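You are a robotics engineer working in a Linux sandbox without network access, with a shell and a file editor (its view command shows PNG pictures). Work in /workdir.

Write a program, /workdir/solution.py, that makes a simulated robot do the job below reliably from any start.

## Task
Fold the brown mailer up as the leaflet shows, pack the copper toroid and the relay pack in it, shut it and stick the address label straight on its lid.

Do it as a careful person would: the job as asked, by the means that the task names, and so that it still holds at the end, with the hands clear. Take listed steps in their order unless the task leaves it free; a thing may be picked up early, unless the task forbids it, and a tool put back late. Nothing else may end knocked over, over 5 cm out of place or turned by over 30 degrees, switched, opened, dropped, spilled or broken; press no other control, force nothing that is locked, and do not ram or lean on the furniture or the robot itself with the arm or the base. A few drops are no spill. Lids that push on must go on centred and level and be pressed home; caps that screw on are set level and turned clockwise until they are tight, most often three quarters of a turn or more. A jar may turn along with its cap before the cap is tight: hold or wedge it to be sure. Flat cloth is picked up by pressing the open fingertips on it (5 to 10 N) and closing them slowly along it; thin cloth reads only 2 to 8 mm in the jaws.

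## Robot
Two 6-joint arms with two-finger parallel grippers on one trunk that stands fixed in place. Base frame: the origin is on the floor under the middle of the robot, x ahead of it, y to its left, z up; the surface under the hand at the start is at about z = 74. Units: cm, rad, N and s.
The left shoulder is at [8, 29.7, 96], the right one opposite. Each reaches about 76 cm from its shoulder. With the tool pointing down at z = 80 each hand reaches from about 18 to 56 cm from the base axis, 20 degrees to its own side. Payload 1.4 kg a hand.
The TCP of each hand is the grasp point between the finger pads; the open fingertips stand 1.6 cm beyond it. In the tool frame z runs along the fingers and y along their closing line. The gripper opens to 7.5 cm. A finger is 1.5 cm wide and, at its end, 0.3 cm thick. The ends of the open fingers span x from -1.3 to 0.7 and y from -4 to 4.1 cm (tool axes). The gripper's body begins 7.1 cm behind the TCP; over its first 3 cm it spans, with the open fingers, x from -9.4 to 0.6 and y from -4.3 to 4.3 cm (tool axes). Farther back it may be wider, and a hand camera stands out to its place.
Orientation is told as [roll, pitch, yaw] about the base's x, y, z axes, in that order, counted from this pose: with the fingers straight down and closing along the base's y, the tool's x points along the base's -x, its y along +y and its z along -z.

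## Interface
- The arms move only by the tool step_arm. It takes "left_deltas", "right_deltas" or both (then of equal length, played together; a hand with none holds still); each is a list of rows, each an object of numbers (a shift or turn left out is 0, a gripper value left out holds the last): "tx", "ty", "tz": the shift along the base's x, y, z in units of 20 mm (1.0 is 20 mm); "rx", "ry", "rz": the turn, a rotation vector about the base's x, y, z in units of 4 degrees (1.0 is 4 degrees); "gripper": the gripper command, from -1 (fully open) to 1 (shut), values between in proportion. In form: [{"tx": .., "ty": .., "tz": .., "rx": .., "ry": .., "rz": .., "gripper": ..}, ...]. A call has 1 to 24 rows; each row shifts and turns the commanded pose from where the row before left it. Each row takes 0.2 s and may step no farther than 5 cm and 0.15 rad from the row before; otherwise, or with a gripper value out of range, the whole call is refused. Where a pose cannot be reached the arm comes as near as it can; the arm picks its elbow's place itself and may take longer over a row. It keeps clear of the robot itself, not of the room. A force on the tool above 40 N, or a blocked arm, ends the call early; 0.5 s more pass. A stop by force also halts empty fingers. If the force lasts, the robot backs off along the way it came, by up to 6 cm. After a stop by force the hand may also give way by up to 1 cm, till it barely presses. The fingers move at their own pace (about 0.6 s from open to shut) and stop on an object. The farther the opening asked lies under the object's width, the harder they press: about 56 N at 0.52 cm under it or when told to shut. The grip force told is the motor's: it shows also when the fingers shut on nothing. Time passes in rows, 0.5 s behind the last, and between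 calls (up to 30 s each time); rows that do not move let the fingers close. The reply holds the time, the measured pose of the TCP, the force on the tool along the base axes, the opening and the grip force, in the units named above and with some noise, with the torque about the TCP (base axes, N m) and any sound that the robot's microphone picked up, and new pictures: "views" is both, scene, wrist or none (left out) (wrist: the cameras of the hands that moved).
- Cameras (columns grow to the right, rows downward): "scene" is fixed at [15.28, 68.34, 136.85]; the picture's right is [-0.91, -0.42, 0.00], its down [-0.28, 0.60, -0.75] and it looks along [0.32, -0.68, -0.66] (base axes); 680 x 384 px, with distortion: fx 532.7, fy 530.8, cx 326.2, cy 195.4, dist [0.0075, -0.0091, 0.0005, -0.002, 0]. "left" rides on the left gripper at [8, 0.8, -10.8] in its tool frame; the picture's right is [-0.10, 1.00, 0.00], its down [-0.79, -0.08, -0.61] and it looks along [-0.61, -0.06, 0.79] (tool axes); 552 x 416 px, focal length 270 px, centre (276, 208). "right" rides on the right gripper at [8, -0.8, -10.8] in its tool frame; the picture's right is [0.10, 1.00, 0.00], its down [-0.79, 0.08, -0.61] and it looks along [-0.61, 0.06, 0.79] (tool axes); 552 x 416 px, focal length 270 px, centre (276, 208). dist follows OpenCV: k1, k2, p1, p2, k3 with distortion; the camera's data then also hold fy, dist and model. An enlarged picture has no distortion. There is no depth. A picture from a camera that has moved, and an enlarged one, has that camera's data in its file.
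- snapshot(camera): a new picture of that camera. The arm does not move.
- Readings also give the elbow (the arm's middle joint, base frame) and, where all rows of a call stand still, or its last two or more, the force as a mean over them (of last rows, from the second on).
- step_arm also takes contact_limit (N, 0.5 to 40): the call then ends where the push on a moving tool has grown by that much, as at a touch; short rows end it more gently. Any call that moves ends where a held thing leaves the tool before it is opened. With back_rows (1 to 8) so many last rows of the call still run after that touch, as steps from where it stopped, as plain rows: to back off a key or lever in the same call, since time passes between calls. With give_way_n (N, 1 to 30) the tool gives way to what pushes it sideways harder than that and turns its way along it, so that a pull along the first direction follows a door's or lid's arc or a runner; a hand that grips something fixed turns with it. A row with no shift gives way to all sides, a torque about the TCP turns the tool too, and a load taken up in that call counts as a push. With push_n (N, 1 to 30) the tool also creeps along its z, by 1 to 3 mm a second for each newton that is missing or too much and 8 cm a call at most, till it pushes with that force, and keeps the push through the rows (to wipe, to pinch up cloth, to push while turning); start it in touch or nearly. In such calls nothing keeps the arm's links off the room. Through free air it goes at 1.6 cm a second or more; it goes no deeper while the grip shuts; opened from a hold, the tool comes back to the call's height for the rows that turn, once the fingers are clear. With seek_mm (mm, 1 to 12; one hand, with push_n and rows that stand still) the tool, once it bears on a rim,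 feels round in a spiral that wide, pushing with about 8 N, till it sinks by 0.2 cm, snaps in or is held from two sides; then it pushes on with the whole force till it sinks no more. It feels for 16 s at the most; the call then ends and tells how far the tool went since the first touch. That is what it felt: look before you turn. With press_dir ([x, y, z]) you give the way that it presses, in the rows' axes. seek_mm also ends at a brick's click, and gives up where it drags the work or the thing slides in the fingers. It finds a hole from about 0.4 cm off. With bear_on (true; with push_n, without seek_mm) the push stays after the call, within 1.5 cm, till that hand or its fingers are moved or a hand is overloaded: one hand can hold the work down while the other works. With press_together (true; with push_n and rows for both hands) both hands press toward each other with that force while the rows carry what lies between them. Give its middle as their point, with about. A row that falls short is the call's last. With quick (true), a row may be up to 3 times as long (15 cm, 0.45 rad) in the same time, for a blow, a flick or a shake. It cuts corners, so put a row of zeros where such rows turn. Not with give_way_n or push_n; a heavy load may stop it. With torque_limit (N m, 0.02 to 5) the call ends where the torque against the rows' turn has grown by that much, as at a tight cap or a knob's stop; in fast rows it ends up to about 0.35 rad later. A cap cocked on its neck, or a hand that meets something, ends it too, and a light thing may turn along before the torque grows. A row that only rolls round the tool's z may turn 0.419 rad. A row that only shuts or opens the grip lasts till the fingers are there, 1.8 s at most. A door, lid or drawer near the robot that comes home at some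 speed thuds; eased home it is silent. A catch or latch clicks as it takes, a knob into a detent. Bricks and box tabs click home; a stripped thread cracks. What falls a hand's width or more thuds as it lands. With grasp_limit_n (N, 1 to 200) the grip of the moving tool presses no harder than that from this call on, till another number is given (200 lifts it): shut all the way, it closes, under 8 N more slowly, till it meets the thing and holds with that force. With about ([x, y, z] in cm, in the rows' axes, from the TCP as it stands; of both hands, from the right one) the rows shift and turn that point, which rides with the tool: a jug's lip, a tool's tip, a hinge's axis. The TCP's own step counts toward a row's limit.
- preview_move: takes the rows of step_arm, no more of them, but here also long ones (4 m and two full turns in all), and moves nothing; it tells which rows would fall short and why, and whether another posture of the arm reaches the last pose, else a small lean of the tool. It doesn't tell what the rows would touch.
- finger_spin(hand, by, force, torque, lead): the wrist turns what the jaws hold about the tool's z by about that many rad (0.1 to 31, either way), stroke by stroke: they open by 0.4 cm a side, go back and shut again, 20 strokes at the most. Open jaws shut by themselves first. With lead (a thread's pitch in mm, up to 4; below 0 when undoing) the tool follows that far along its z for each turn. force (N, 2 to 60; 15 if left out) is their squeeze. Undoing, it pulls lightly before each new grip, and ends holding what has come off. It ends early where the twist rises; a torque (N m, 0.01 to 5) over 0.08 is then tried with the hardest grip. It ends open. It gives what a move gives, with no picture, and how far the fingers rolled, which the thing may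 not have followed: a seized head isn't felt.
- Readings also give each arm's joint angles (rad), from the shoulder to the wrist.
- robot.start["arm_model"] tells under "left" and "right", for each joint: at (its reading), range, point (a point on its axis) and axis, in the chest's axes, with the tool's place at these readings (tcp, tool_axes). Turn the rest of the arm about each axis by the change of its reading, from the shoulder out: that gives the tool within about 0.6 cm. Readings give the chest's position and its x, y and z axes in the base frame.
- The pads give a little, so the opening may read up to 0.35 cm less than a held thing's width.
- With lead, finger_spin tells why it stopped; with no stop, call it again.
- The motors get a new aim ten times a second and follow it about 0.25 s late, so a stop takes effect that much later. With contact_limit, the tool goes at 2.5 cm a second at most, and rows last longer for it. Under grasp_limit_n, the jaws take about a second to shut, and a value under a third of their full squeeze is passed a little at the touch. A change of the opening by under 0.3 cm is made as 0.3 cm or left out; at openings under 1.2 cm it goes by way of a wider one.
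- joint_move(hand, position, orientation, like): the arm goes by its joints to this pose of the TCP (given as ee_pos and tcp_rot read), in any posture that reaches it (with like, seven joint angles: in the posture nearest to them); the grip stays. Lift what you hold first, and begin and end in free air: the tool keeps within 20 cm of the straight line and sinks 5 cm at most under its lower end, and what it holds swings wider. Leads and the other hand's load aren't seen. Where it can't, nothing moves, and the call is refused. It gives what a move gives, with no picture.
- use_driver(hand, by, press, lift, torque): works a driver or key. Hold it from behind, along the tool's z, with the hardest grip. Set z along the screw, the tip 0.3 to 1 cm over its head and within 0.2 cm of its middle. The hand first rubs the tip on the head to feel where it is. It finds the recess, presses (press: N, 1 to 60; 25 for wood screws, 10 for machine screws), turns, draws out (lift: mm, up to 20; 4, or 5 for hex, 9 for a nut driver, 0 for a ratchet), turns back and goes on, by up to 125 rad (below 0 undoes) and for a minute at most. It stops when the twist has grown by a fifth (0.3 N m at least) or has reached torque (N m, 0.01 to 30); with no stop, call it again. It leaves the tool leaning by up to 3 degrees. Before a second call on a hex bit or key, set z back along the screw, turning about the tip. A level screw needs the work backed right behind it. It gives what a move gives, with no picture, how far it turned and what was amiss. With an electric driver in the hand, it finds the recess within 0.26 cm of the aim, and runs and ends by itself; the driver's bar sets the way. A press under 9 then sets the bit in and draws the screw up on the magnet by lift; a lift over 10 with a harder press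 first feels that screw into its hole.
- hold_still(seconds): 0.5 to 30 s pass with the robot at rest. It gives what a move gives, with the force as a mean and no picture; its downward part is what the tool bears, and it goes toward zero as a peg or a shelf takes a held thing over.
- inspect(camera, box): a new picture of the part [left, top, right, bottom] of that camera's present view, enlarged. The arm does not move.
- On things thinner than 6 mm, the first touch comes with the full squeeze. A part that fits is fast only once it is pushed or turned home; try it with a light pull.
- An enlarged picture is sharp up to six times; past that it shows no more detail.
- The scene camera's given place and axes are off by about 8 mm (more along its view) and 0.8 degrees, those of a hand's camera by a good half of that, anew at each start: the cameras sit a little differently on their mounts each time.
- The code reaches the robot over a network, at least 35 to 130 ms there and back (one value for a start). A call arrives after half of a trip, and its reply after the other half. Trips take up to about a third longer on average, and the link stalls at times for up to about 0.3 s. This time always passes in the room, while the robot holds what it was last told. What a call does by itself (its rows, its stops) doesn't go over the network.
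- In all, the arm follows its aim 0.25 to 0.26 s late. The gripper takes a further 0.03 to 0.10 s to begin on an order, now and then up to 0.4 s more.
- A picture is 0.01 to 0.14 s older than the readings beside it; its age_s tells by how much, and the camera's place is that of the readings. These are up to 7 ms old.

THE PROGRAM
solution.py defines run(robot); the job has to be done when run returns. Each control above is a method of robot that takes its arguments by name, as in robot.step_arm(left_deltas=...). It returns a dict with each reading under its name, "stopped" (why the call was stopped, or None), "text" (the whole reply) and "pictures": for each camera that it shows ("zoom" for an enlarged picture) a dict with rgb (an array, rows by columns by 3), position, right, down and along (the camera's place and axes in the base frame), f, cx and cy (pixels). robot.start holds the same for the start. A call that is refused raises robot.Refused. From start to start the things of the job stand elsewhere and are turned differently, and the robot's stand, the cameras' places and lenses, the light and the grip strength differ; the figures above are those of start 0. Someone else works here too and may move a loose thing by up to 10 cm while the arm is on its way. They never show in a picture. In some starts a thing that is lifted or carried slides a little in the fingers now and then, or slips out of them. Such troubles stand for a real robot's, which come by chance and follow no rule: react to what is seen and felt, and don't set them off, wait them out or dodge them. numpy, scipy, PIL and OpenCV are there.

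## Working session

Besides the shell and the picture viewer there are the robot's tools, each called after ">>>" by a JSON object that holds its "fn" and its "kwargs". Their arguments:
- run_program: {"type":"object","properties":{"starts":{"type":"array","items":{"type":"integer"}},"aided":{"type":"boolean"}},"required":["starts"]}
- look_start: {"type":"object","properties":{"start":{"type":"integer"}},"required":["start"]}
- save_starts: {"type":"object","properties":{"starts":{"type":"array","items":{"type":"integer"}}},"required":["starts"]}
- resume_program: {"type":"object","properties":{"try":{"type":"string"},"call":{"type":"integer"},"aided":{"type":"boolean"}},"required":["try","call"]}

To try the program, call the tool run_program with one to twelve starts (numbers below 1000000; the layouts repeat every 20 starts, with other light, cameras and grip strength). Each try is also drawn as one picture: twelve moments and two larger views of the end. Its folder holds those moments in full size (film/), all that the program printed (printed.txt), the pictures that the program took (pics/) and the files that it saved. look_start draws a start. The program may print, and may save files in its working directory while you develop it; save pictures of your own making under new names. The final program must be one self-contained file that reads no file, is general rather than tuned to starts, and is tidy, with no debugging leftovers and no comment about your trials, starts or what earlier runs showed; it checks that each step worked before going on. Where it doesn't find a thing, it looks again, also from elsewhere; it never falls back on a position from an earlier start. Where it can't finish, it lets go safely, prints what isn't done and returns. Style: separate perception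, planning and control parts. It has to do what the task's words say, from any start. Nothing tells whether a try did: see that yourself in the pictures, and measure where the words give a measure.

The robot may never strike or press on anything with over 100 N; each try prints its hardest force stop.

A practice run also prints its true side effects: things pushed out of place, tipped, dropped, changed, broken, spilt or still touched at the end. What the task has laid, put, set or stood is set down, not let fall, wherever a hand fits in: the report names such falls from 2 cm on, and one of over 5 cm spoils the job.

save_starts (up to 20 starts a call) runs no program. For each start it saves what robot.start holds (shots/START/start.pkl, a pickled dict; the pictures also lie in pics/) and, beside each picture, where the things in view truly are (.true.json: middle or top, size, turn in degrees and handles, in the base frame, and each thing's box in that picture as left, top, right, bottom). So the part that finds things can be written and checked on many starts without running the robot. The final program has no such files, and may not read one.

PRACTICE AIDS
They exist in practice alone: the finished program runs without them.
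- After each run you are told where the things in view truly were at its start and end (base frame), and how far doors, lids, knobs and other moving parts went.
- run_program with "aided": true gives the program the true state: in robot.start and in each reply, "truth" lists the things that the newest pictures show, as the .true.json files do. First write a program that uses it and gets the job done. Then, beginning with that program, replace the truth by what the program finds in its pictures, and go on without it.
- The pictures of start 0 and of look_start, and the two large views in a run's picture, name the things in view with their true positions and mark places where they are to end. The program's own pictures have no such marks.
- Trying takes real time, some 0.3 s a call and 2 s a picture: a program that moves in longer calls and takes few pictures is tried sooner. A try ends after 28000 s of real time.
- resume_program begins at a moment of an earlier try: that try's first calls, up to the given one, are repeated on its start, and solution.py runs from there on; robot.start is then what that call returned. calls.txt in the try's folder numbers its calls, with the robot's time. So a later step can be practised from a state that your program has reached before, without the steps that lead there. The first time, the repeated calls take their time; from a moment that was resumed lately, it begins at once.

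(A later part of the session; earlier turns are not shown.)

```bash
cd /workdir && wc -l src/* && cat src/40_control.py
```

```text
   182 src/00_head.py
    92 src/10_mailer.py
   208 src/20_belief.py
   214 src/21_survey.py
   219 src/22_tracking.py
   144 src/30_reach.py
   118 src/32_routes.py
   210 src/35_strokes.py
   368 src/36_pushes.py
   196 src/37_places.py
   223 src/38_things.py
   233 src/40_control.py
   203 src/45_watching.py
   354 src/50_folding.py
   172 src/55_things.py
   260 src/60_job.py
  3396 total
# ---------------------------------------------------------------- control

JOINT_FRICTION = rad([0.42, 0.45, 0.5, 0.88, 1.0, 0.9])  # how far each joint trails its command without a load
LOAD_FRICTION = vec(0.15, 0.16, 0.165, 0.06, 0.1, 0.1)  # the share of its load that adds to that
SAG = 0.04  # the share of the arm's weight that the motors leave uncarried
JOINT_DELAY = vec(0, 0, 0, 0.9, 0.9, 0.8)  # rows by which the wrist follows later than the arm
WRIST_LEVERS = vec(0, 0, 0, 24, 17, 2)  # cm from the wrist's joints to the fingertips


class Arm:
    """One arm: turns true tool poses into commands, with its errors and friction allowed for."""

    def __init__(self, start, hand, belief):
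        self.hand, self.belief = hand, belief
        self.kinematics = Kinematics(start, hand)
        self.drive, self.trim, self.lead = np.zeros((3, 6))
        self.width, self.lost = OPEN, False
        self.read(start)
        self.command = self.reading
        self.aim = self.q
        self.mount = inv(self.reading) @ Picture(start["pictures"][hand], hand).read

    def read(self, reply):
        self.reading = read_pose(reply, self.hand)
        self.q = self.kinematics.solve(self.reading, self.kinematics.angles(reply))[0]
        self.opening = reply[self.hand + "_grip_width"]

    def forget_command(self):
        self.command, self.aim = self.reading, self.q

    def basis(self, q):
        return error_basis(self.kinematics, q, self.drive)

    def true_pose(self, q):
        return twisted(self.kinematics.chain(q)[0], self.belief.arm_error(self.hand, self.basis(q)))

    @property
    def tool(self):
        return self.true_pose(self.q)

    @property
    def goal(self):
        return self.true_pose(self.aim)

    def shortfalls(self):
        """By how much each joint's error keeps the two fingertips from their aims."""
        tool, points, axes = self.kinematics.chain(self.q)
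        tips = apply(tool, [[0, s * self.width / 2, TIP] for s in (-1, 1)])
        return np.hstack([np.cross(axes, tip - points) for tip in tips]) * (self.aim - self.q)[:, None] / math.sqrt(2)

    @property
    def miss(self):
        return np.linalg.norm(self.shortfalls().sum(0))

    def weight(self, q):
        """By how much the arm's own weight would bend its joints."""
        return -100 * gravity_torques(*self.kinematics.chain(q)) / self.kinematics.STIFFNESS

    def joints_for(self, target, seed):
        """Joint readings at which the tool is truly at the target, and the miss in cm."""
        q = seed
        for _ in range(2):
            error = self.belief.arm_error(self.hand, self.basis(q))
            q, miss = self.kinematics.solve(twisted(target, -error), q)
        return q, miss

    def correct(self):
        """Sets the leads so that the joints that are most to blame take out part of the last move's error."""
        error, shares = self.aim - self.q, self.shortfalls()
        off = shares @ unit(shares.sum(0)) > max(0.04, self.miss / 4)
        onward = np.clip(self.trim + 0.6 * error, -rad(1), rad(1))
        backward = -0.3 * np.sign(error) * (JOINT_FRICTION + LOAD_FRICTION * np.abs(self.weight(self.aim)))
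        self.trim = np.where(off, np.where(error * self.drive > 0, onward, backward), self.trim)
        self.drive = np.where(off, np.sign(error), self.drive)

    def course(self, path):
        """The joint angles from the present aim through a list of steps."""
        angles = [self.aim]
        for step in path:
            q, miss = self.joints_for(step.target, angles[-1])
            if miss > 0.3:
                raise Trouble(f"out of the {self.hand} arm's reach")
            angles.append(q)
        return angles

    def rows(self, path, angles):
        """The commands for a list of steps and their course, and one more in which the wrist comes to rest."""
        moves = np.diff(angles + angles[-1:] * 2, axis=0)
        ahead = JOINT_DELAY * (moves[:-1] + moves[1:]) / 2
        ahead[0] += JOINT_DELAY * moves[0] / 2
        rows = []
        for step, q, extra in zip(path + path[-1:], angles[1:] + angles[-1:], ahead):
            self.width = self.width if step.width is None else step.width
            rows.append(self.row(q, step.force, step.at, extra))
        return rows

    def row(self, q, force=None, at=None, ahead=0.0):
        """The next command on the way to these joint angles, while pushing with a force."""
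        lead = np.zeros(6) if force is None else self.kinematics.lead(q, force, at)
        drive = np.clip(self.drive + (q - self.aim + 0.2 * (lead - self.lead)) / rad(0.05), -1, 1)
        self.trim = np.where(drive * self.drive > 0, self.trim, 0) * np.exp(-np.abs(q - self.aim) / rad(15))
        self.drive, self.aim, self.lead = drive, q, lead
        weight = self.weight(q)
        friction = JOINT_FRICTION + LOAD_FRICTION * np.abs(weight + lead)
        q = q + 0.92 * drive * friction + SAG * weight + self.trim + lead + ahead
        target = self.kinematics.chain(np.clip(q, *(self.kinematics.limits + [0.02, -0.02]).T))[0]
        distance, angle = gap(self.command, target)
        target = blend(self.command, target, min(1.0, 4.9 / max(distance, 1e-9), 0.148 / max(angle, 1e-9)))
        shift = (target[:3, 3] - self.command[:3, 3]) / 2
        turn = deg(rotvec(target[:3, :3] @ self.command[:3, :3].T)) / 4
        self.command = target
        row = dict(zip(("tx", "ty", "tz", "rx", "ry", "rz"), map(float, np.r_[shift, turn])))
        row["gripper"] = float(np.clip(1 - 2 * self.width / OPEN, -1, 1))
        return row


class Rig:
    """The robot: both arms and the cameras."""

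    def __init__(self, robot):
        self.robot, self.belief = robot, Belief()
        self.arms = {hand: Arm(robot.start, hand, self.belief) for hand in HANDS}
        self.room = Room({hand: arm.kinematics for hand, arm in self.arms.items()}, self.belief)
        self.reply, self.clicks = robot.start, 0

    def send(self, rows, **options):
        """One call; returns the number of rows that were played."""
        self.reply = self.robot.step_arm(**{hand + "_deltas": r for hand, r in rows.items()}, **options)
        for arm in self.arms.values():
            arm.read(self.reply)
        self.clicks += "click" in str(self.reply.get("heard"))
        stop = self.reply["stopped"]
        for hand in rows if stop else ():
            self.arms[hand].forget_command()
        if "out of reach" in self.reply["text"]:
            for hand in rows:
                self.arms[hand].lost = True
            self.room.caution = min(self.room.caution + 0.4, 1.6)
            raise Trouble("a move fell short")
        if not stop:
            return len(next(iter(rows.values())))
        if "left the tool" not in stop:
            raise Trouble("a hand was stopped")
        row = re.search(r"row (\d+)", stop)
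        return int(row[1]) if row else 1

    def play(self, paths, **options):
        """Plays lists of steps, one for each hand, together, and the slower the farther a wrist has to turn."""
        count = max(map(len, paths.values()))
        paths = {hand: [Step(self.arms[hand].goal)] + path + path[-1:] * (count - len(path)) for hand, path in paths.items()}
        turns = [np.diff(self.room.postures(hand, [step.target for step in path]).q, axis=0) for hand, path in paths.items()]
        parts = np.clip(np.ceil((np.abs(turns) @ WRIST_LEVERS).max(0)), 1, 5).astype(int)
        self.play_rows({hand: [Step(blend(a.target, b.target, (k + 1) / n), b.width, b.force, b.at)
                               for a, b, n in zip(path, path[1:], parts) for k in range(n)] for hand, path in paths.items()}, **options)

    def play_rows(self, paths, **options):
        """Plays lists of steps, a row for each step."""
        first, count = 0, max(map(len, paths.values()))
        while first < count:
            part = range(first, min(first + 23, count))
            steps = {hand: [path[min(i, len(path) - 1)] for i in part] for hand, path in paths.items()}
            courses = {hand: self.arms[hand].course(path) for hand, path in steps.items()}
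            played = self.send({hand: self.arms[hand].rows(steps[hand], courses[hand]) for hand in paths}, **options)
            first += min(played, len(part)) if not self.reply["stopped"] else max(1, min(played, len(part)) - 1)

    def grip(self, hand, width, limit=200):
        """Moves only the fingers, with a limit to their force, and waits for them."""
        self.arms[hand].width = width
        self.send({hand: [{"gripper": 1 - 2 * width / OPEN}] * 2}, grasp_limit_n=limit)

    def reset_command(self, hand):
        """In free air: has the robot take the hand's present pose for its command."""
        self.reply = self.robot.joint_move(hand=hand, position=self.reply[hand + "_ee_pos"], orientation=self.reply[hand + "_tcp_rot"],
                                           like=self.reply[hand + "_joint angles"])
        self.arms[hand].forget_command()
        self.arms[hand].read(self.reply)
        self.arms[hand].lost = False

    def line(self, start, end, speed=2.5, **step):
        distance, angle = gap(start, end)
        count = max(1, math.ceil(max(distance / speed, angle / min(0.1, speed * 0.06))))
        return [Step(blend(start, end, (i + 1) / count), **step) for i in range(count)]

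    def go(self, speed=2.5, width=None, force=None, rest=0, **targets):
        """Straight moves of one or both hands."""
        self.play({hand: self.line(self.arms[hand].goal, target, speed, width=width, force=force)
                   + [Step(target, width, force)] * rest for hand, target in targets.items()})

    def rise(self, hand, height):
        now = {other: self.room.postures(other, arm.goal).q for other, arm in self.arms.items()}
        stages = sweep(self.room, [now, {**now, hand: lifted(self.room, hand, self.arms[hand].goal, height)}], 3.5, 0.11)
        self.play_rows({hand: [Step(stage[hand]) for stage in stages]})

    def travel(self, widths=None, **targets):
        """Takes one or both hands through free air to these poses; the fingers move on the way."""
        widths = widths or {}
        for hand in targets:
            if self.arms[hand].lost:
                self.reset_command(hand)
        card = apply(self.belief.box, mailer_points(self.belief.angles))
        jaws = {hand: (arm.width, widths.get(hand, arm.width)) for hand, arm in self.arms.items()}
        if any(self.room.postures(hand, tool).margin < 0 for hand, tool in targets.items()):
            raise Trouble("a place is out of reach")
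        stages, clear = plan_route(self.room, {hand: arm.goal for hand, arm in self.arms.items()}, targets, jaws, card)
        self.play_rows({hand: [Step(stage[hand], jaws[hand][int(row >= clear)]) for row, stage in enumerate(stages)]
                        for hand in HANDS if hand in targets or hand in widths})

    def settle(self, *hands, within=0.12, tries=4):
        """In free air: corrects the hands until their fingertips are where they were sent."""
        for _ in range(tries):
            arms = [self.arms[hand] for hand in hands if self.arms[hand].miss > within]
            if not arms:
                break
            for arm in arms:
                arm.correct()
            self.send({arm.hand: [arm.row(arm.aim) for _ in range(2)] for arm in arms})

    def wrap_picture(self, data, source):
        picture = Picture(data, source)
        joints = [arm.kinematics.chain(arm.q)[1] for hand, arm in self.arms.items() if hand != source]
        picture.sleeves = np.vstack([np.linspace(points[i], points[i + 1], 12) for points in joints for i in (1, 2)])
        if source != "scene":
            arm = self.arms[source]
            picture.tool, picture.basis, picture.mount = arm.reading, arm.basis(arm.q), arm.mount
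            picture.opening = arm.opening
        self.belief.place_camera(picture)
        return picture

    def picture(self, source, box=None):
        if box is None:
            return self.wrap_picture(self.robot.snapshot(camera=source)["pictures"][source], source)
        reply = self.robot.inspect(camera=source, box=[int(v) for v in box])
        return self.wrap_picture(reply["pictures"]["zoom"], source)
```

```bash
cd /workdir && cat src/50_folding.py
```

```text
# ---------------------------------------------------------------- control: working on the card


class Bench:
    """Both hands at work on the mailer."""

    def __init__(self, rig, watcher):
        self.rig, self.belief, self.room, self.arms = rig, rig.belief, rig.room, rig.arms
        self.watcher, self.holding = watcher, {}

    def play(self, frame, options=None, **paths):
        self.rig.play({hand: [step.within(frame) for step in path] for hand, path in paths.items()}, **options or {})

    def slide(self, plan):
        """Slides the mailer along a path under the fingertips, or between them."""
        off = lambda hand, k, distance: pose(plan.normals[hand][k] * distance) @ plan.tools[hand][k]
        step = lambda hand, k, share=1.0, way=np.zeros(3), more=0.0: Step(plan.tools[hand][k], force=share * plan.force(hand, k, way) + more)
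        tips = lambda: np.array([apply(self.arms[hand].tool, FINGERTIP) for hand in HANDS]) * [1, 1, 0]
        self.rig.travel(dict.fromkeys(HANDS, 0), **{hand: off(hand, 0, 3) for hand in HANDS})
        self.rig.settle(*HANDS, within=0.25, tries=2)
        self.watcher.look(*HANDS)
        self.rig.play({hand: [Step(off(hand, 0, distance)) for distance in (2, 1.1, 0.5, 0.15)]
                       + [step(hand, 0, share) for share in (0.3, 0.65, 1, 1)] for hand in HANDS})
        held, more = apply(inv(self.belief.box), tips()), np.zeros((2, 3))
        self.rig.play({hand: [step(hand, k + 1, way=way) for k, way in enumerate(np.diff(tools[:, :3, 3], axis=0))]
                       for hand, tools in plan.tools.items()})
        for _ in range(3):
            lags = apply(plan.path[-1], held) - tips()
            self.note("slid", "left", lags=lags[:, :2].ravel(), right=self.rig.reply["right_wrist_force"])
            if np.linalg.norm(lags, axis=1).max() < 0.6:
                break
            more = more * (np.sum(more * lags, 1, keepdims=True) > 0) + np.clip(lags, -0.8, 0.8)
            self.rig.play({hand: [step(hand, -1, way=lag, more=extra)] * 2 for hand, lag, extra in zip(HANDS, lags, more)})
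        (u, v, _), (x, y, _) = held[1] - held[0], np.diff(tips(), axis=0)[0]
        turn = math.atan2(y, x) - math.atan2(v, u)
        self.belief.put(level(*(tips().mean(0) - rot(Z * turn) @ held.mean(0))[:2], turn), 0.8, 4)
        self.rig.play({hand: [step(hand, -1, share) for share in (0.55, 0)] + [Step(off(hand, -1, distance)) for distance in (0.5, 1.5, 3)]
                       for hand in HANDS})

    def carry(self, plan):
        """Slides the mailer along a path by its front wall."""
        hand, grip = plan.hand, plan.grip
        self.take_hold(hand, grip, **{OTHER[hand]: rest_pose(OTHER[hand])})
        self.rig.play({hand: [Step(frame @ grip.tool) for frame in plan.path[1:]]})
        self.rig.settle(hand, within=0.2, tries=2)
        self.belief.put(plan.path[-1], 0.6, 3)
        self.holding[hand] = (plan.path[-1], grip)
        self.release(hand)

    def tip(self, hand, frame, own=(0, 0, TIP)):
        """Where a point of the tool is, in the mailer's frame."""
        return apply(inv(frame) @ self.arms[hand].tool, own)

    def stand_on(self, hand, frame, start, at, press):
        """Touches down gently; returns the press to ask for so that the force read comes to the wanted one."""
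        gentle = press - 7
        self.play(frame, **{hand: touch_down(start, gentle, at)})
        return float(np.clip(press + gentle - self.rig.reply[hand + "_wrist_force"][2], gentle, press + 2))

    def pinch(self, plan, attempt):
        """Shuts the fingers of one hand on a panel's edge, from try to try a little differently, and raises it."""
        hand, name, other = plan.hand, plan.edge.name, OTHER[plan.hand]
        self.rig.travel({hand: OPEN}, **{hand: self.belief.box @ raised(plan.start(), 3.5), other: rest_pose(other)})
        self.watcher.look(hand)
        frame, angle = self.belief.box, self.belief.angles[name] * (self.belief.angles[name] > rad(4))
        start, at = plan.start(angle, attempt), plan.standing if angle else plan.middle
        self.rig.go(speed=1, **{hand: frame @ raised(start, 0.7 + plan.edge.length * math.sin(angle))})
        self.rig.settle(hand, within=0.1)
        if angle:
            self.rig.go(speed=0.5, **{hand: frame @ raised(start, 0.7)})
        press = self.stand_on(hand, frame, start, at, plan.TRIES[attempt % len(plan.TRIES)][2])
        self.play(frame, plan.SQUEEZE, **{hand: [Step(start, 6.0, -Z * press, at)] * 5})
        path = plan.rolling(start, plan.FIRST_ROLL * np.arange(1, 5) / 4, press + 2)
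        self.play(frame, plan.SQUEEZE, **{hand: path})
        self.note("catch", hand, attempt=attempt, press=press, squeeze=self.rig.reply[hand + "_finger_force"])
        if self.arms[hand].opening < plan.WIDTH + 0.4 or self.rig.reply[hand + "_finger_force"] < 4:
            self.open_pinch(hand, frame, path[-1])
            raise Trouble("the fingers did not catch the edge")
        path = plan.rolling(start, np.r_[plan.FIRST_ROLL, np.linspace(plan.FIRST_ROLL, plan.roll, 9)], press + 2)
        self.play(frame, plan.SQUEEZE, **{hand: path})
        self.rig.robot.hold_still(seconds=10)
        self.note("rolled", hand)
        self.open_pinch(hand, frame, path[-1])
        self.belief.expect(name, deg(angle) + 11, 8)

    def open_pinch(self, hand, frame, last):
        self.play(frame, **{hand: [Step(last.target, width, last.force * share, last.at)
                                   for width, share in ((last.width, 0.6), (OPEN, 0.5), (OPEN, 0.4), (OPEN, 0))]})
        self.play(frame, dict(grasp_limit_n=200), **{hand: [Step(raised(last.target, z)) for z in (0.5, 1.5, 3)]})
        self.belief.nudged(0.5, 2)

    def fold_over(self, plan, end=143, dwell=8):
        """Pushes a raised panel over to an angle, so that its crease takes a set."""
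        hand, holder, edge, frame = plan.hand, OTHER[plan.hand], plan.edge, self.belief.box
        start = self.belief.angles[edge.name]
        depth = min(plan.DEPTH, edge.length * math.sin(start) - 0.3)
        self.rig.travel(dict.fromkeys(HANDS, 0), **{hand: frame @ plan.tool(start, -1.5, 1.0), holder: frame @ plan.hold.approach})
        path = [Step(plan.tool(start, depth * k, beyond)) for k, beyond in ((0, 0.9), (1, 0.9), (1, 0.7), (1, 0.4), (1, 0.1))]
        path += [Step(plan.tool(start, depth), force=-edge.out * push) for push in (1.5, 3)]
        self.play(frame, **{hand: path, holder: plan.hold.taking()})
        self.holding[holder] = (frame, plan.hold)
        angles = np.r_[np.arange(deg(start) + 5, 55, 5), np.arange(max(60, deg(start) + 5), end, 9), end]
        extra = 0.0
        for part in np.split(angles, np.searchsorted(angles, [65, 100, 130])):
            path = [Step(plan.tool(rad(a), np.interp(a, [45, 85], [depth, plan.DEPTH])),
                         force=edge.direction(rad(a + 90)) * edge.moment / (edge.length - plan.DEPTH)
                         - edge.out * (np.interp(a, [30, 70], [3, 0]) + extra * math.sin(rad(a))) - Z * np.interp(a, [140, 175], [0, 5]))
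                    for a in part]
            if path:
                self.play(frame, **{hand: path})
                lag = self.tip(hand, frame, plan.corner) - apply(path[-1].target, plan.corner)
                extra += 1.5 * (lag @ edge.out) * (part[-1] > 80)
                self.note("at", hand, angle=part[-1], lag=lag)
        self.rig.robot.hold_still(seconds=dwell)
        path = [Step(plan.tool(rad(a), plan.DEPTH)) for a in np.arange(end - 14, 75, -14)]
        self.play(frame, **{hand: path + [Step(pose(edge.out * 0.5 * k + Z * 0.9 * k) @ path[-1].target) for k in (1, 2, 3)]})
        self.belief.nudged(0.2, 1)
        self.belief.expect(edge.name, 0.56 * end, 7)

    def take_hold(self, holder, hold, widths=None, **goals):
        """Brings the holding hand to its hold, unless it is there already; the other hand goes to its goal."""
        widths = dict(widths or {})
        there = holder in self.holding and gap(self.holding[holder][1].tool, hold.tool)[0] < 0.1
        self.release(*goals, *[] if there else [holder])
        if not there:
            widths[holder], goals[holder] = hold.width, self.belief.box @ hold.approach
        if goals:
            self.rig.travel(widths, **goals)
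        if not there:
            self.rig.settle(holder, within=0.15, tries=2)
            self.watcher.look(holder)
            self.take_down(holder, hold)
        if OTHER[holder] in widths:
            self.rig.settle(OTHER[holder], within=0.25, tries=2)
            self.watcher.look(OTHER[holder])

    def take_down(self, holder, hold):
        """Takes the holding hand from its approach to its hold."""
        self.holding[holder] = (self.belief.box, hold)
        self.play(self.belief.box, **{holder: hold.taking()})
        self.belief.nudged(0.2, 1.5)
        self.note("held", holder)
        if isinstance(hold, Grip) and self.arms[holder].opening < 0.1:
            raise Trouble(f"the holding hand missed the {hold.touched[0]}")
        if isinstance(hold, FrontGrip):
            self.belief.expect("front", 89, 2)

    def release(self, *hands):
        """Takes these hands off the mailer, if they hold it."""
        held = {hand: self.holding.pop(hand) for hand in hands if hand in self.holding}
        for part in (lambda hold: hold.loosening(), lambda hold: hold.leaving()):
            paths = {hand: [step.within(frame) for step in part(hold)] for hand, (frame, hold) in held.items() if part(hold)}
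            if paths:
                self.rig.play(paths)
        for _, hold in held.values():
            if isinstance(hold, FrontGrip) and not self.watcher.locked:
                self.belief.expect("front", deg(hold.wall), 4)

    def reach_in(self, plan):
        first = plan.stages[0]
        self.play(self.belief.box, **{plan.hand: [Step(plan.drawn_back(first, share)) for share in (0.75, 0.5, 0.3, 0.15, 0, 0)]})

    def push(self, plan, dwell=0):
        first = plan.stages[0]
        self.take_hold(OTHER[plan.hand], plan.hold, {plan.hand: first.width}, **{plan.hand: self.belief.box @ plan.drawn_back(first)})
        self.reach_in(plan)
        self.sweep(plan)
        self.come_back(plan, plan.stages[-1], dwell)

    def swing(self, plan, dwell):
        """Creases a panel by gripping it and turning it about its hinge."""
        hand, (first, gripped) = plan.hand, plan.stages[:2]
        self.take_hold(OTHER[hand], plan.hold, {hand: first.width}, **{hand: self.belief.box @ plan.drawn_back(first)})
        self.reach_in(plan)
        self.play(self.belief.box, **{hand: [plan.step(gripped)] * 4})
        self.note("gripped", hand)
        if self.arms[hand].opening < 0.1:
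            raise Trouble(f"the fingers missed the {plan.panel}")
        try:
            self.sweep(plan, 1, feedback=plan.panel in WINGS)
        except Trouble:
            self.come_back(plan, plan.nearest_stage(inv(self.belief.box) @ self.arms[hand].tool))
            raise
        self.come_back(plan, plan.stages[-1], dwell)
        self.release(OTHER[hand])
        self.belief.nudged(0.5, 2)

    def roll(self, plan):
        """Raises a side wall, rolls its strip over the ears and presses the tab home."""
        side, holder, s = plan.hand, OTHER[plan.hand], SIDES[plan.hand]
        axes = plan.stages[0].axes
        under = lambda out, height=0.0: placed(axes, vec(s * (19.2 + out), -2.6, 0.9 + height), tip_corner(axes, -Z))
        self.take_hold(holder, plan.hold, {side: 0}, **{side: self.belief.box @ under(3.5, 2)})
        frame, grip = self.belief.box, self.holding[holder][1]
        own = lambda steps: [step.within(inv(frame) @ self.holding[holder][0]) for step in steps]
        self.play(frame, **{holder: own(grip.rocking((1.5, 3.5, 5.5, 7.5, 9, 9))),
                            side: [Step(under(3.5, height)) for height in (1.5, 1, 0.6, 0.3, 0.1, 0)]})
        self.rig.settle(*HANDS, within=0.15, tries=2)
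        self.play(frame, **{side: [Step(under(out)) for out in (2.6, 1.7, 0.8, 0)]})
        self.note("under", side)
        self.play(frame, **{holder: own(grip.rocking((7.5, 5.5, 3.5, 1.5, 0)) + [Step(grip.tool, force=grip.force)]),
                            side: [plan.step(stage) for stage in plan.between(*plan.stages[:2], 0.7)]})
        self.sweep(plan, 1, feedback=False)
        self.note("curled", side)
        self.belief.nudged(0.4, 1.5)
        self.seat_tab(side, frame, plan.stages[-1].axes)
        for part in ("outer", "top", "inner", "front ear", "back ear"):
            self.belief.expect(f"{side} {part}", 89.5, 1)
            self.watcher.locked.add(f"{side} {part}")
        self.belief.expect("front", 88, 3)

    def seat_tab(self, side, frame, axes):
        """Squeezes a rolled wall and strokes it downward until its tab clicks."""
        astride, clicks = lambda z: placed(axes, vec(SIDES[side] * 8.4, 0, z), (0, 0, TIP)), self.rig.clicks
        self.play(frame, **{side: [Step(astride(1.6), 1.7)] * 2 + [Step(astride(1.9), 0)] * 4})
        for squeeze in (6, 7.5, 10, 12):
            self.play(frame, dict(grasp_limit_n=squeeze), **{side: [Step(astride(1.9), 0)] * 6})
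            self.note("light", side)
            if self.arms[side].opening < 0.6:
                break
            self.play(frame, **{side: [Step(astride(z), 0, -Z * squeeze * k) for z, k in ((1.6, 0.3), (1.3, 0.6), (1, 0.9), (0.7, 1.2), (0.7, 1.2))]})
            self.note("stroked", side)
            self.play(frame, dict(grasp_limit_n=200), **{side: [Step(astride(1.2), 0)] + [Step(astride(1.2), 1.6)] * 3})
            if self.rig.clicks > clicks:
                break
            self.play(frame, **{side: [Step(astride(1.9), 1.6)] * 2 + [Step(astride(1.9), 0)] * 4})
        self.play(frame, dict(grasp_limit_n=200), **{side: [Step(astride(1.4) @ pose(-Z * back), 3) for back in (0, 0, 1, 3, 5, 7)]})
        if self.rig.clicks == clicks:
            raise Trouble(f"the {side} wall's tab did not click")

    def shut(self, plan):
        """Leads the creased tuck in behind the front wall and presses the lid down."""
        hand, holder = plan.hand, OTHER[plan.hand]
        self.take_hold(holder, plan.hold, {hand: plan.WIDE}, **{hand: self.belief.box @ plan.approach})
        frame = self.belief.box
        try:
            self.play(frame, **{hand: plan.bending})
            self.note("wedged", hand)
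            self.keep_to(hand, frame, plan.leading)
            self.note("led", hand)
            self.play(frame, **{hand: plan.pressing})
            self.note("pressed", hand)
            if self.tip(hand, frame, plan.pressing[-1].at)[2] > HEIGHT + 1.1:
                raise Trouble("the lid did not go down")
            self.rig.robot.hold_still(seconds=30)
            for name in ("lid", "tuck", *WINGS):
                self.belief.expect(name, 90, 3)
        finally:
            self.belief.nudged(0.5, 2)
            last = self.arms[hand].goal
            self.rig.play({hand: [Step(last, force=-Z * press) for press in (4, 0)] + [Step(raised(last, z), OPEN) for z in (0.5, 1.5, 3)]})
            self.rig.rise(hand, TABLE_Z + 19)

    def press_lid(self, hand, hold):
        """Holds the lid down until its crease has taken a set."""
        self.rig.travel({hand: 0}, **{hand: self.belief.box @ raised(hold.tool, 4.5), OTHER[hand]: rest_pose(OTHER[hand])})
        self.play(self.belief.box, **{hand: [Step(raised(hold.tool, z), force=-Z * 3) for z in (3.5, 2.7, 2, 1.5)] + hold.taking()})
        self.rig.robot.hold_still(seconds=30)
        self.note("pressed", hand)
        self.play(self.belief.box, **{hand: hold.leaving()})
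        self.belief.expect("lid", 87, 4)

    def keep_to(self, hand, frame, path):
        """Plays a path bit by bit, pushing the harder the farther the fingers trail it."""
        more, way = np.zeros(3), unit(apply(path[-1].target, path[-1].at) - apply(path[0].target, path[0].at))
        for first in range(0, len(path), 2):
            part = path[first:first + 2]
            for _ in range(4):
                self.play(frame, **{hand: [Step(step.target, step.width, step.force + more, step.at) for step in part]})
                part = part[-1:]
                lag = apply(part[0].target, part[0].at) - self.tip(hand, frame, part[0].at)
                more = more + Push.GAIN * lag
                if np.linalg.norm(lag) < 0.25:
                    break
            self.note("kept", hand, lag=lag, more=more)
            if lag @ way > 0.9:
                raise Trouble("something is in the hand's way")

    def tilt_base(self, plan):
        """Creases the flat back wall so far that a finger gets under the tuck, and lifts it over; one hand always holds the base."""
        hand, holder = plan.hand, OTHER[plan.hand]
        self.take_hold(hand, plan.grip, {holder: 0}, **{holder: self.belief.box @ plan.hold.approach})
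        frame, grip = self.holding[hand]
        self.take_down(holder, plan.hold)
        self.play(frame, **{hand: grip.lifting(np.linspace(0, plan.tilt, 14)[1:])})
        self.rig.robot.hold_still(seconds=8)
        self.note("tilted", hand)
        self.play(frame, **{hand: grip.lifting(np.linspace(plan.tilt, 24, 7)[1:])})
        self.release(holder)
        self.play(frame, **{hand: grip.lifting(np.linspace(24, 0, 7)[1:])})
        self.play(frame, **{hand: [Step(grip.tool, force=grip.force)] * 2})
        self.belief.expect("back", 22, 6)
        self.belief.nudged(0.4, 2)
        self.take_hold(holder, plan.push.hold)
        self.note("handed", holder)
        self.push(plan.push)

    def act(self, plan, stages, more=np.zeros(3), then=()):
        """Takes the working hand through these stages of a push, and the holding hand along if it has to tilt the mailer."""
        paths = {plan.hand: [step.within(self.belief.box) for step in [plan.step(stage, more) for stage in stages] + list(then)]}
        if "tilt" in stages[0].angles:
            frame, grip = self.holding[OTHER[plan.hand]]
            paths[OTHER[plan.hand]] = [step.within(frame) for step in grip.lifting([stage.angles["tilt"] for stage in stages])]
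        self.rig.play(paths)

    def sweep(self, plan, first=0, feedback=True):
        """Carries out a push from one of its stages on; the holding hand stays down."""
        hand, frame = plan.hand, self.belief.box
        more = np.zeros(3)
        for a, b in zip(plan.stages[first:], plan.stages[first + 1:]):
            stages = plan.between(a, b)
            for _ in range(1 + plan.CORRECTIONS):
                self.act(plan, stages, more)
                lag = apply(plan.step(b).target, plan.tip(b)) - self.tip(hand, frame, plan.tip(b))
                more, stages = more + plan.GAIN * feedback * lag, [b]
                more *= min(1.0, 5 / (np.linalg.norm(more) + 1e-9))
                if (abs(lag @ plan.normal(b)) < 0.45 and np.linalg.norm(lag) < 0.8) or not feedback:
                    break
            self.note("at", hand, angles=np.array(list(b.angles.values())), lag=lag, more=more)
            if feedback and np.linalg.norm(lag) > 2:
                raise Trouble(f"the finger slipped on the {plan.panel}")

    def come_back(self, plan, stage, dwell=0):
        """Lets the crease take its set, and follows the panel back from a stage."""
        hand, frame = plan.hand, self.belief.box
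        if dwell:
            self.rig.robot.hold_still(seconds=dwell)
        self.note("pushed", hand)
        stages = [stage] + plan.returns
        self.act(plan, [stage for a, b in zip(stages, stages[1:]) for stage in plan.between(a, b, 2.0)])
        self.play(frame, **{hand: [Step(plan.drawn_back(stages[-1], share)) for share in (0, 0.2, 0.5, 1)]})
        self.belief.nudged(0.2, 1)
        for name, angle in stages[-1].angles.items():
            if name in HINGES and abs(rad(angle) - self.belief.angles[name]) > rad(3):
                self.belief.expect(name, angle, 8)

    def back_off(self):
        """After trouble: lets go of whatever the hands hold or press on, and draws them back."""
        card = cKDTree(apply(self.belief.box, mailer_points(self.belief.angles)))
        for hand in sorted(HANDS, key=lambda hand: hand in self.holding):
            arm = self.arms[hand]
            try:
                if hand in self.holding:
                    self.release(hand)
                elif card.query(apply(arm.tool, FINGERTIP))[0] < 3 or apply(arm.tool, FINGERTIP)[2] < TABLE_Z + 3:
                    width = min(max(arm.opening + 1.5, 2.5), OPEN)
                    self.rig.play({hand: [Step(arm.tool @ pose(-Z * back), width) for back in (0, 0.3, 1, 2.5, 4, 5.5)]}, grasp_limit_n=200)
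                self.rig.grip(hand, arm.width)
            except Trouble:
                self.rig.reset_command(hand)
        self.belief.nudged(0.8, 4)

    def note(self, *_, **__):
        pass
```

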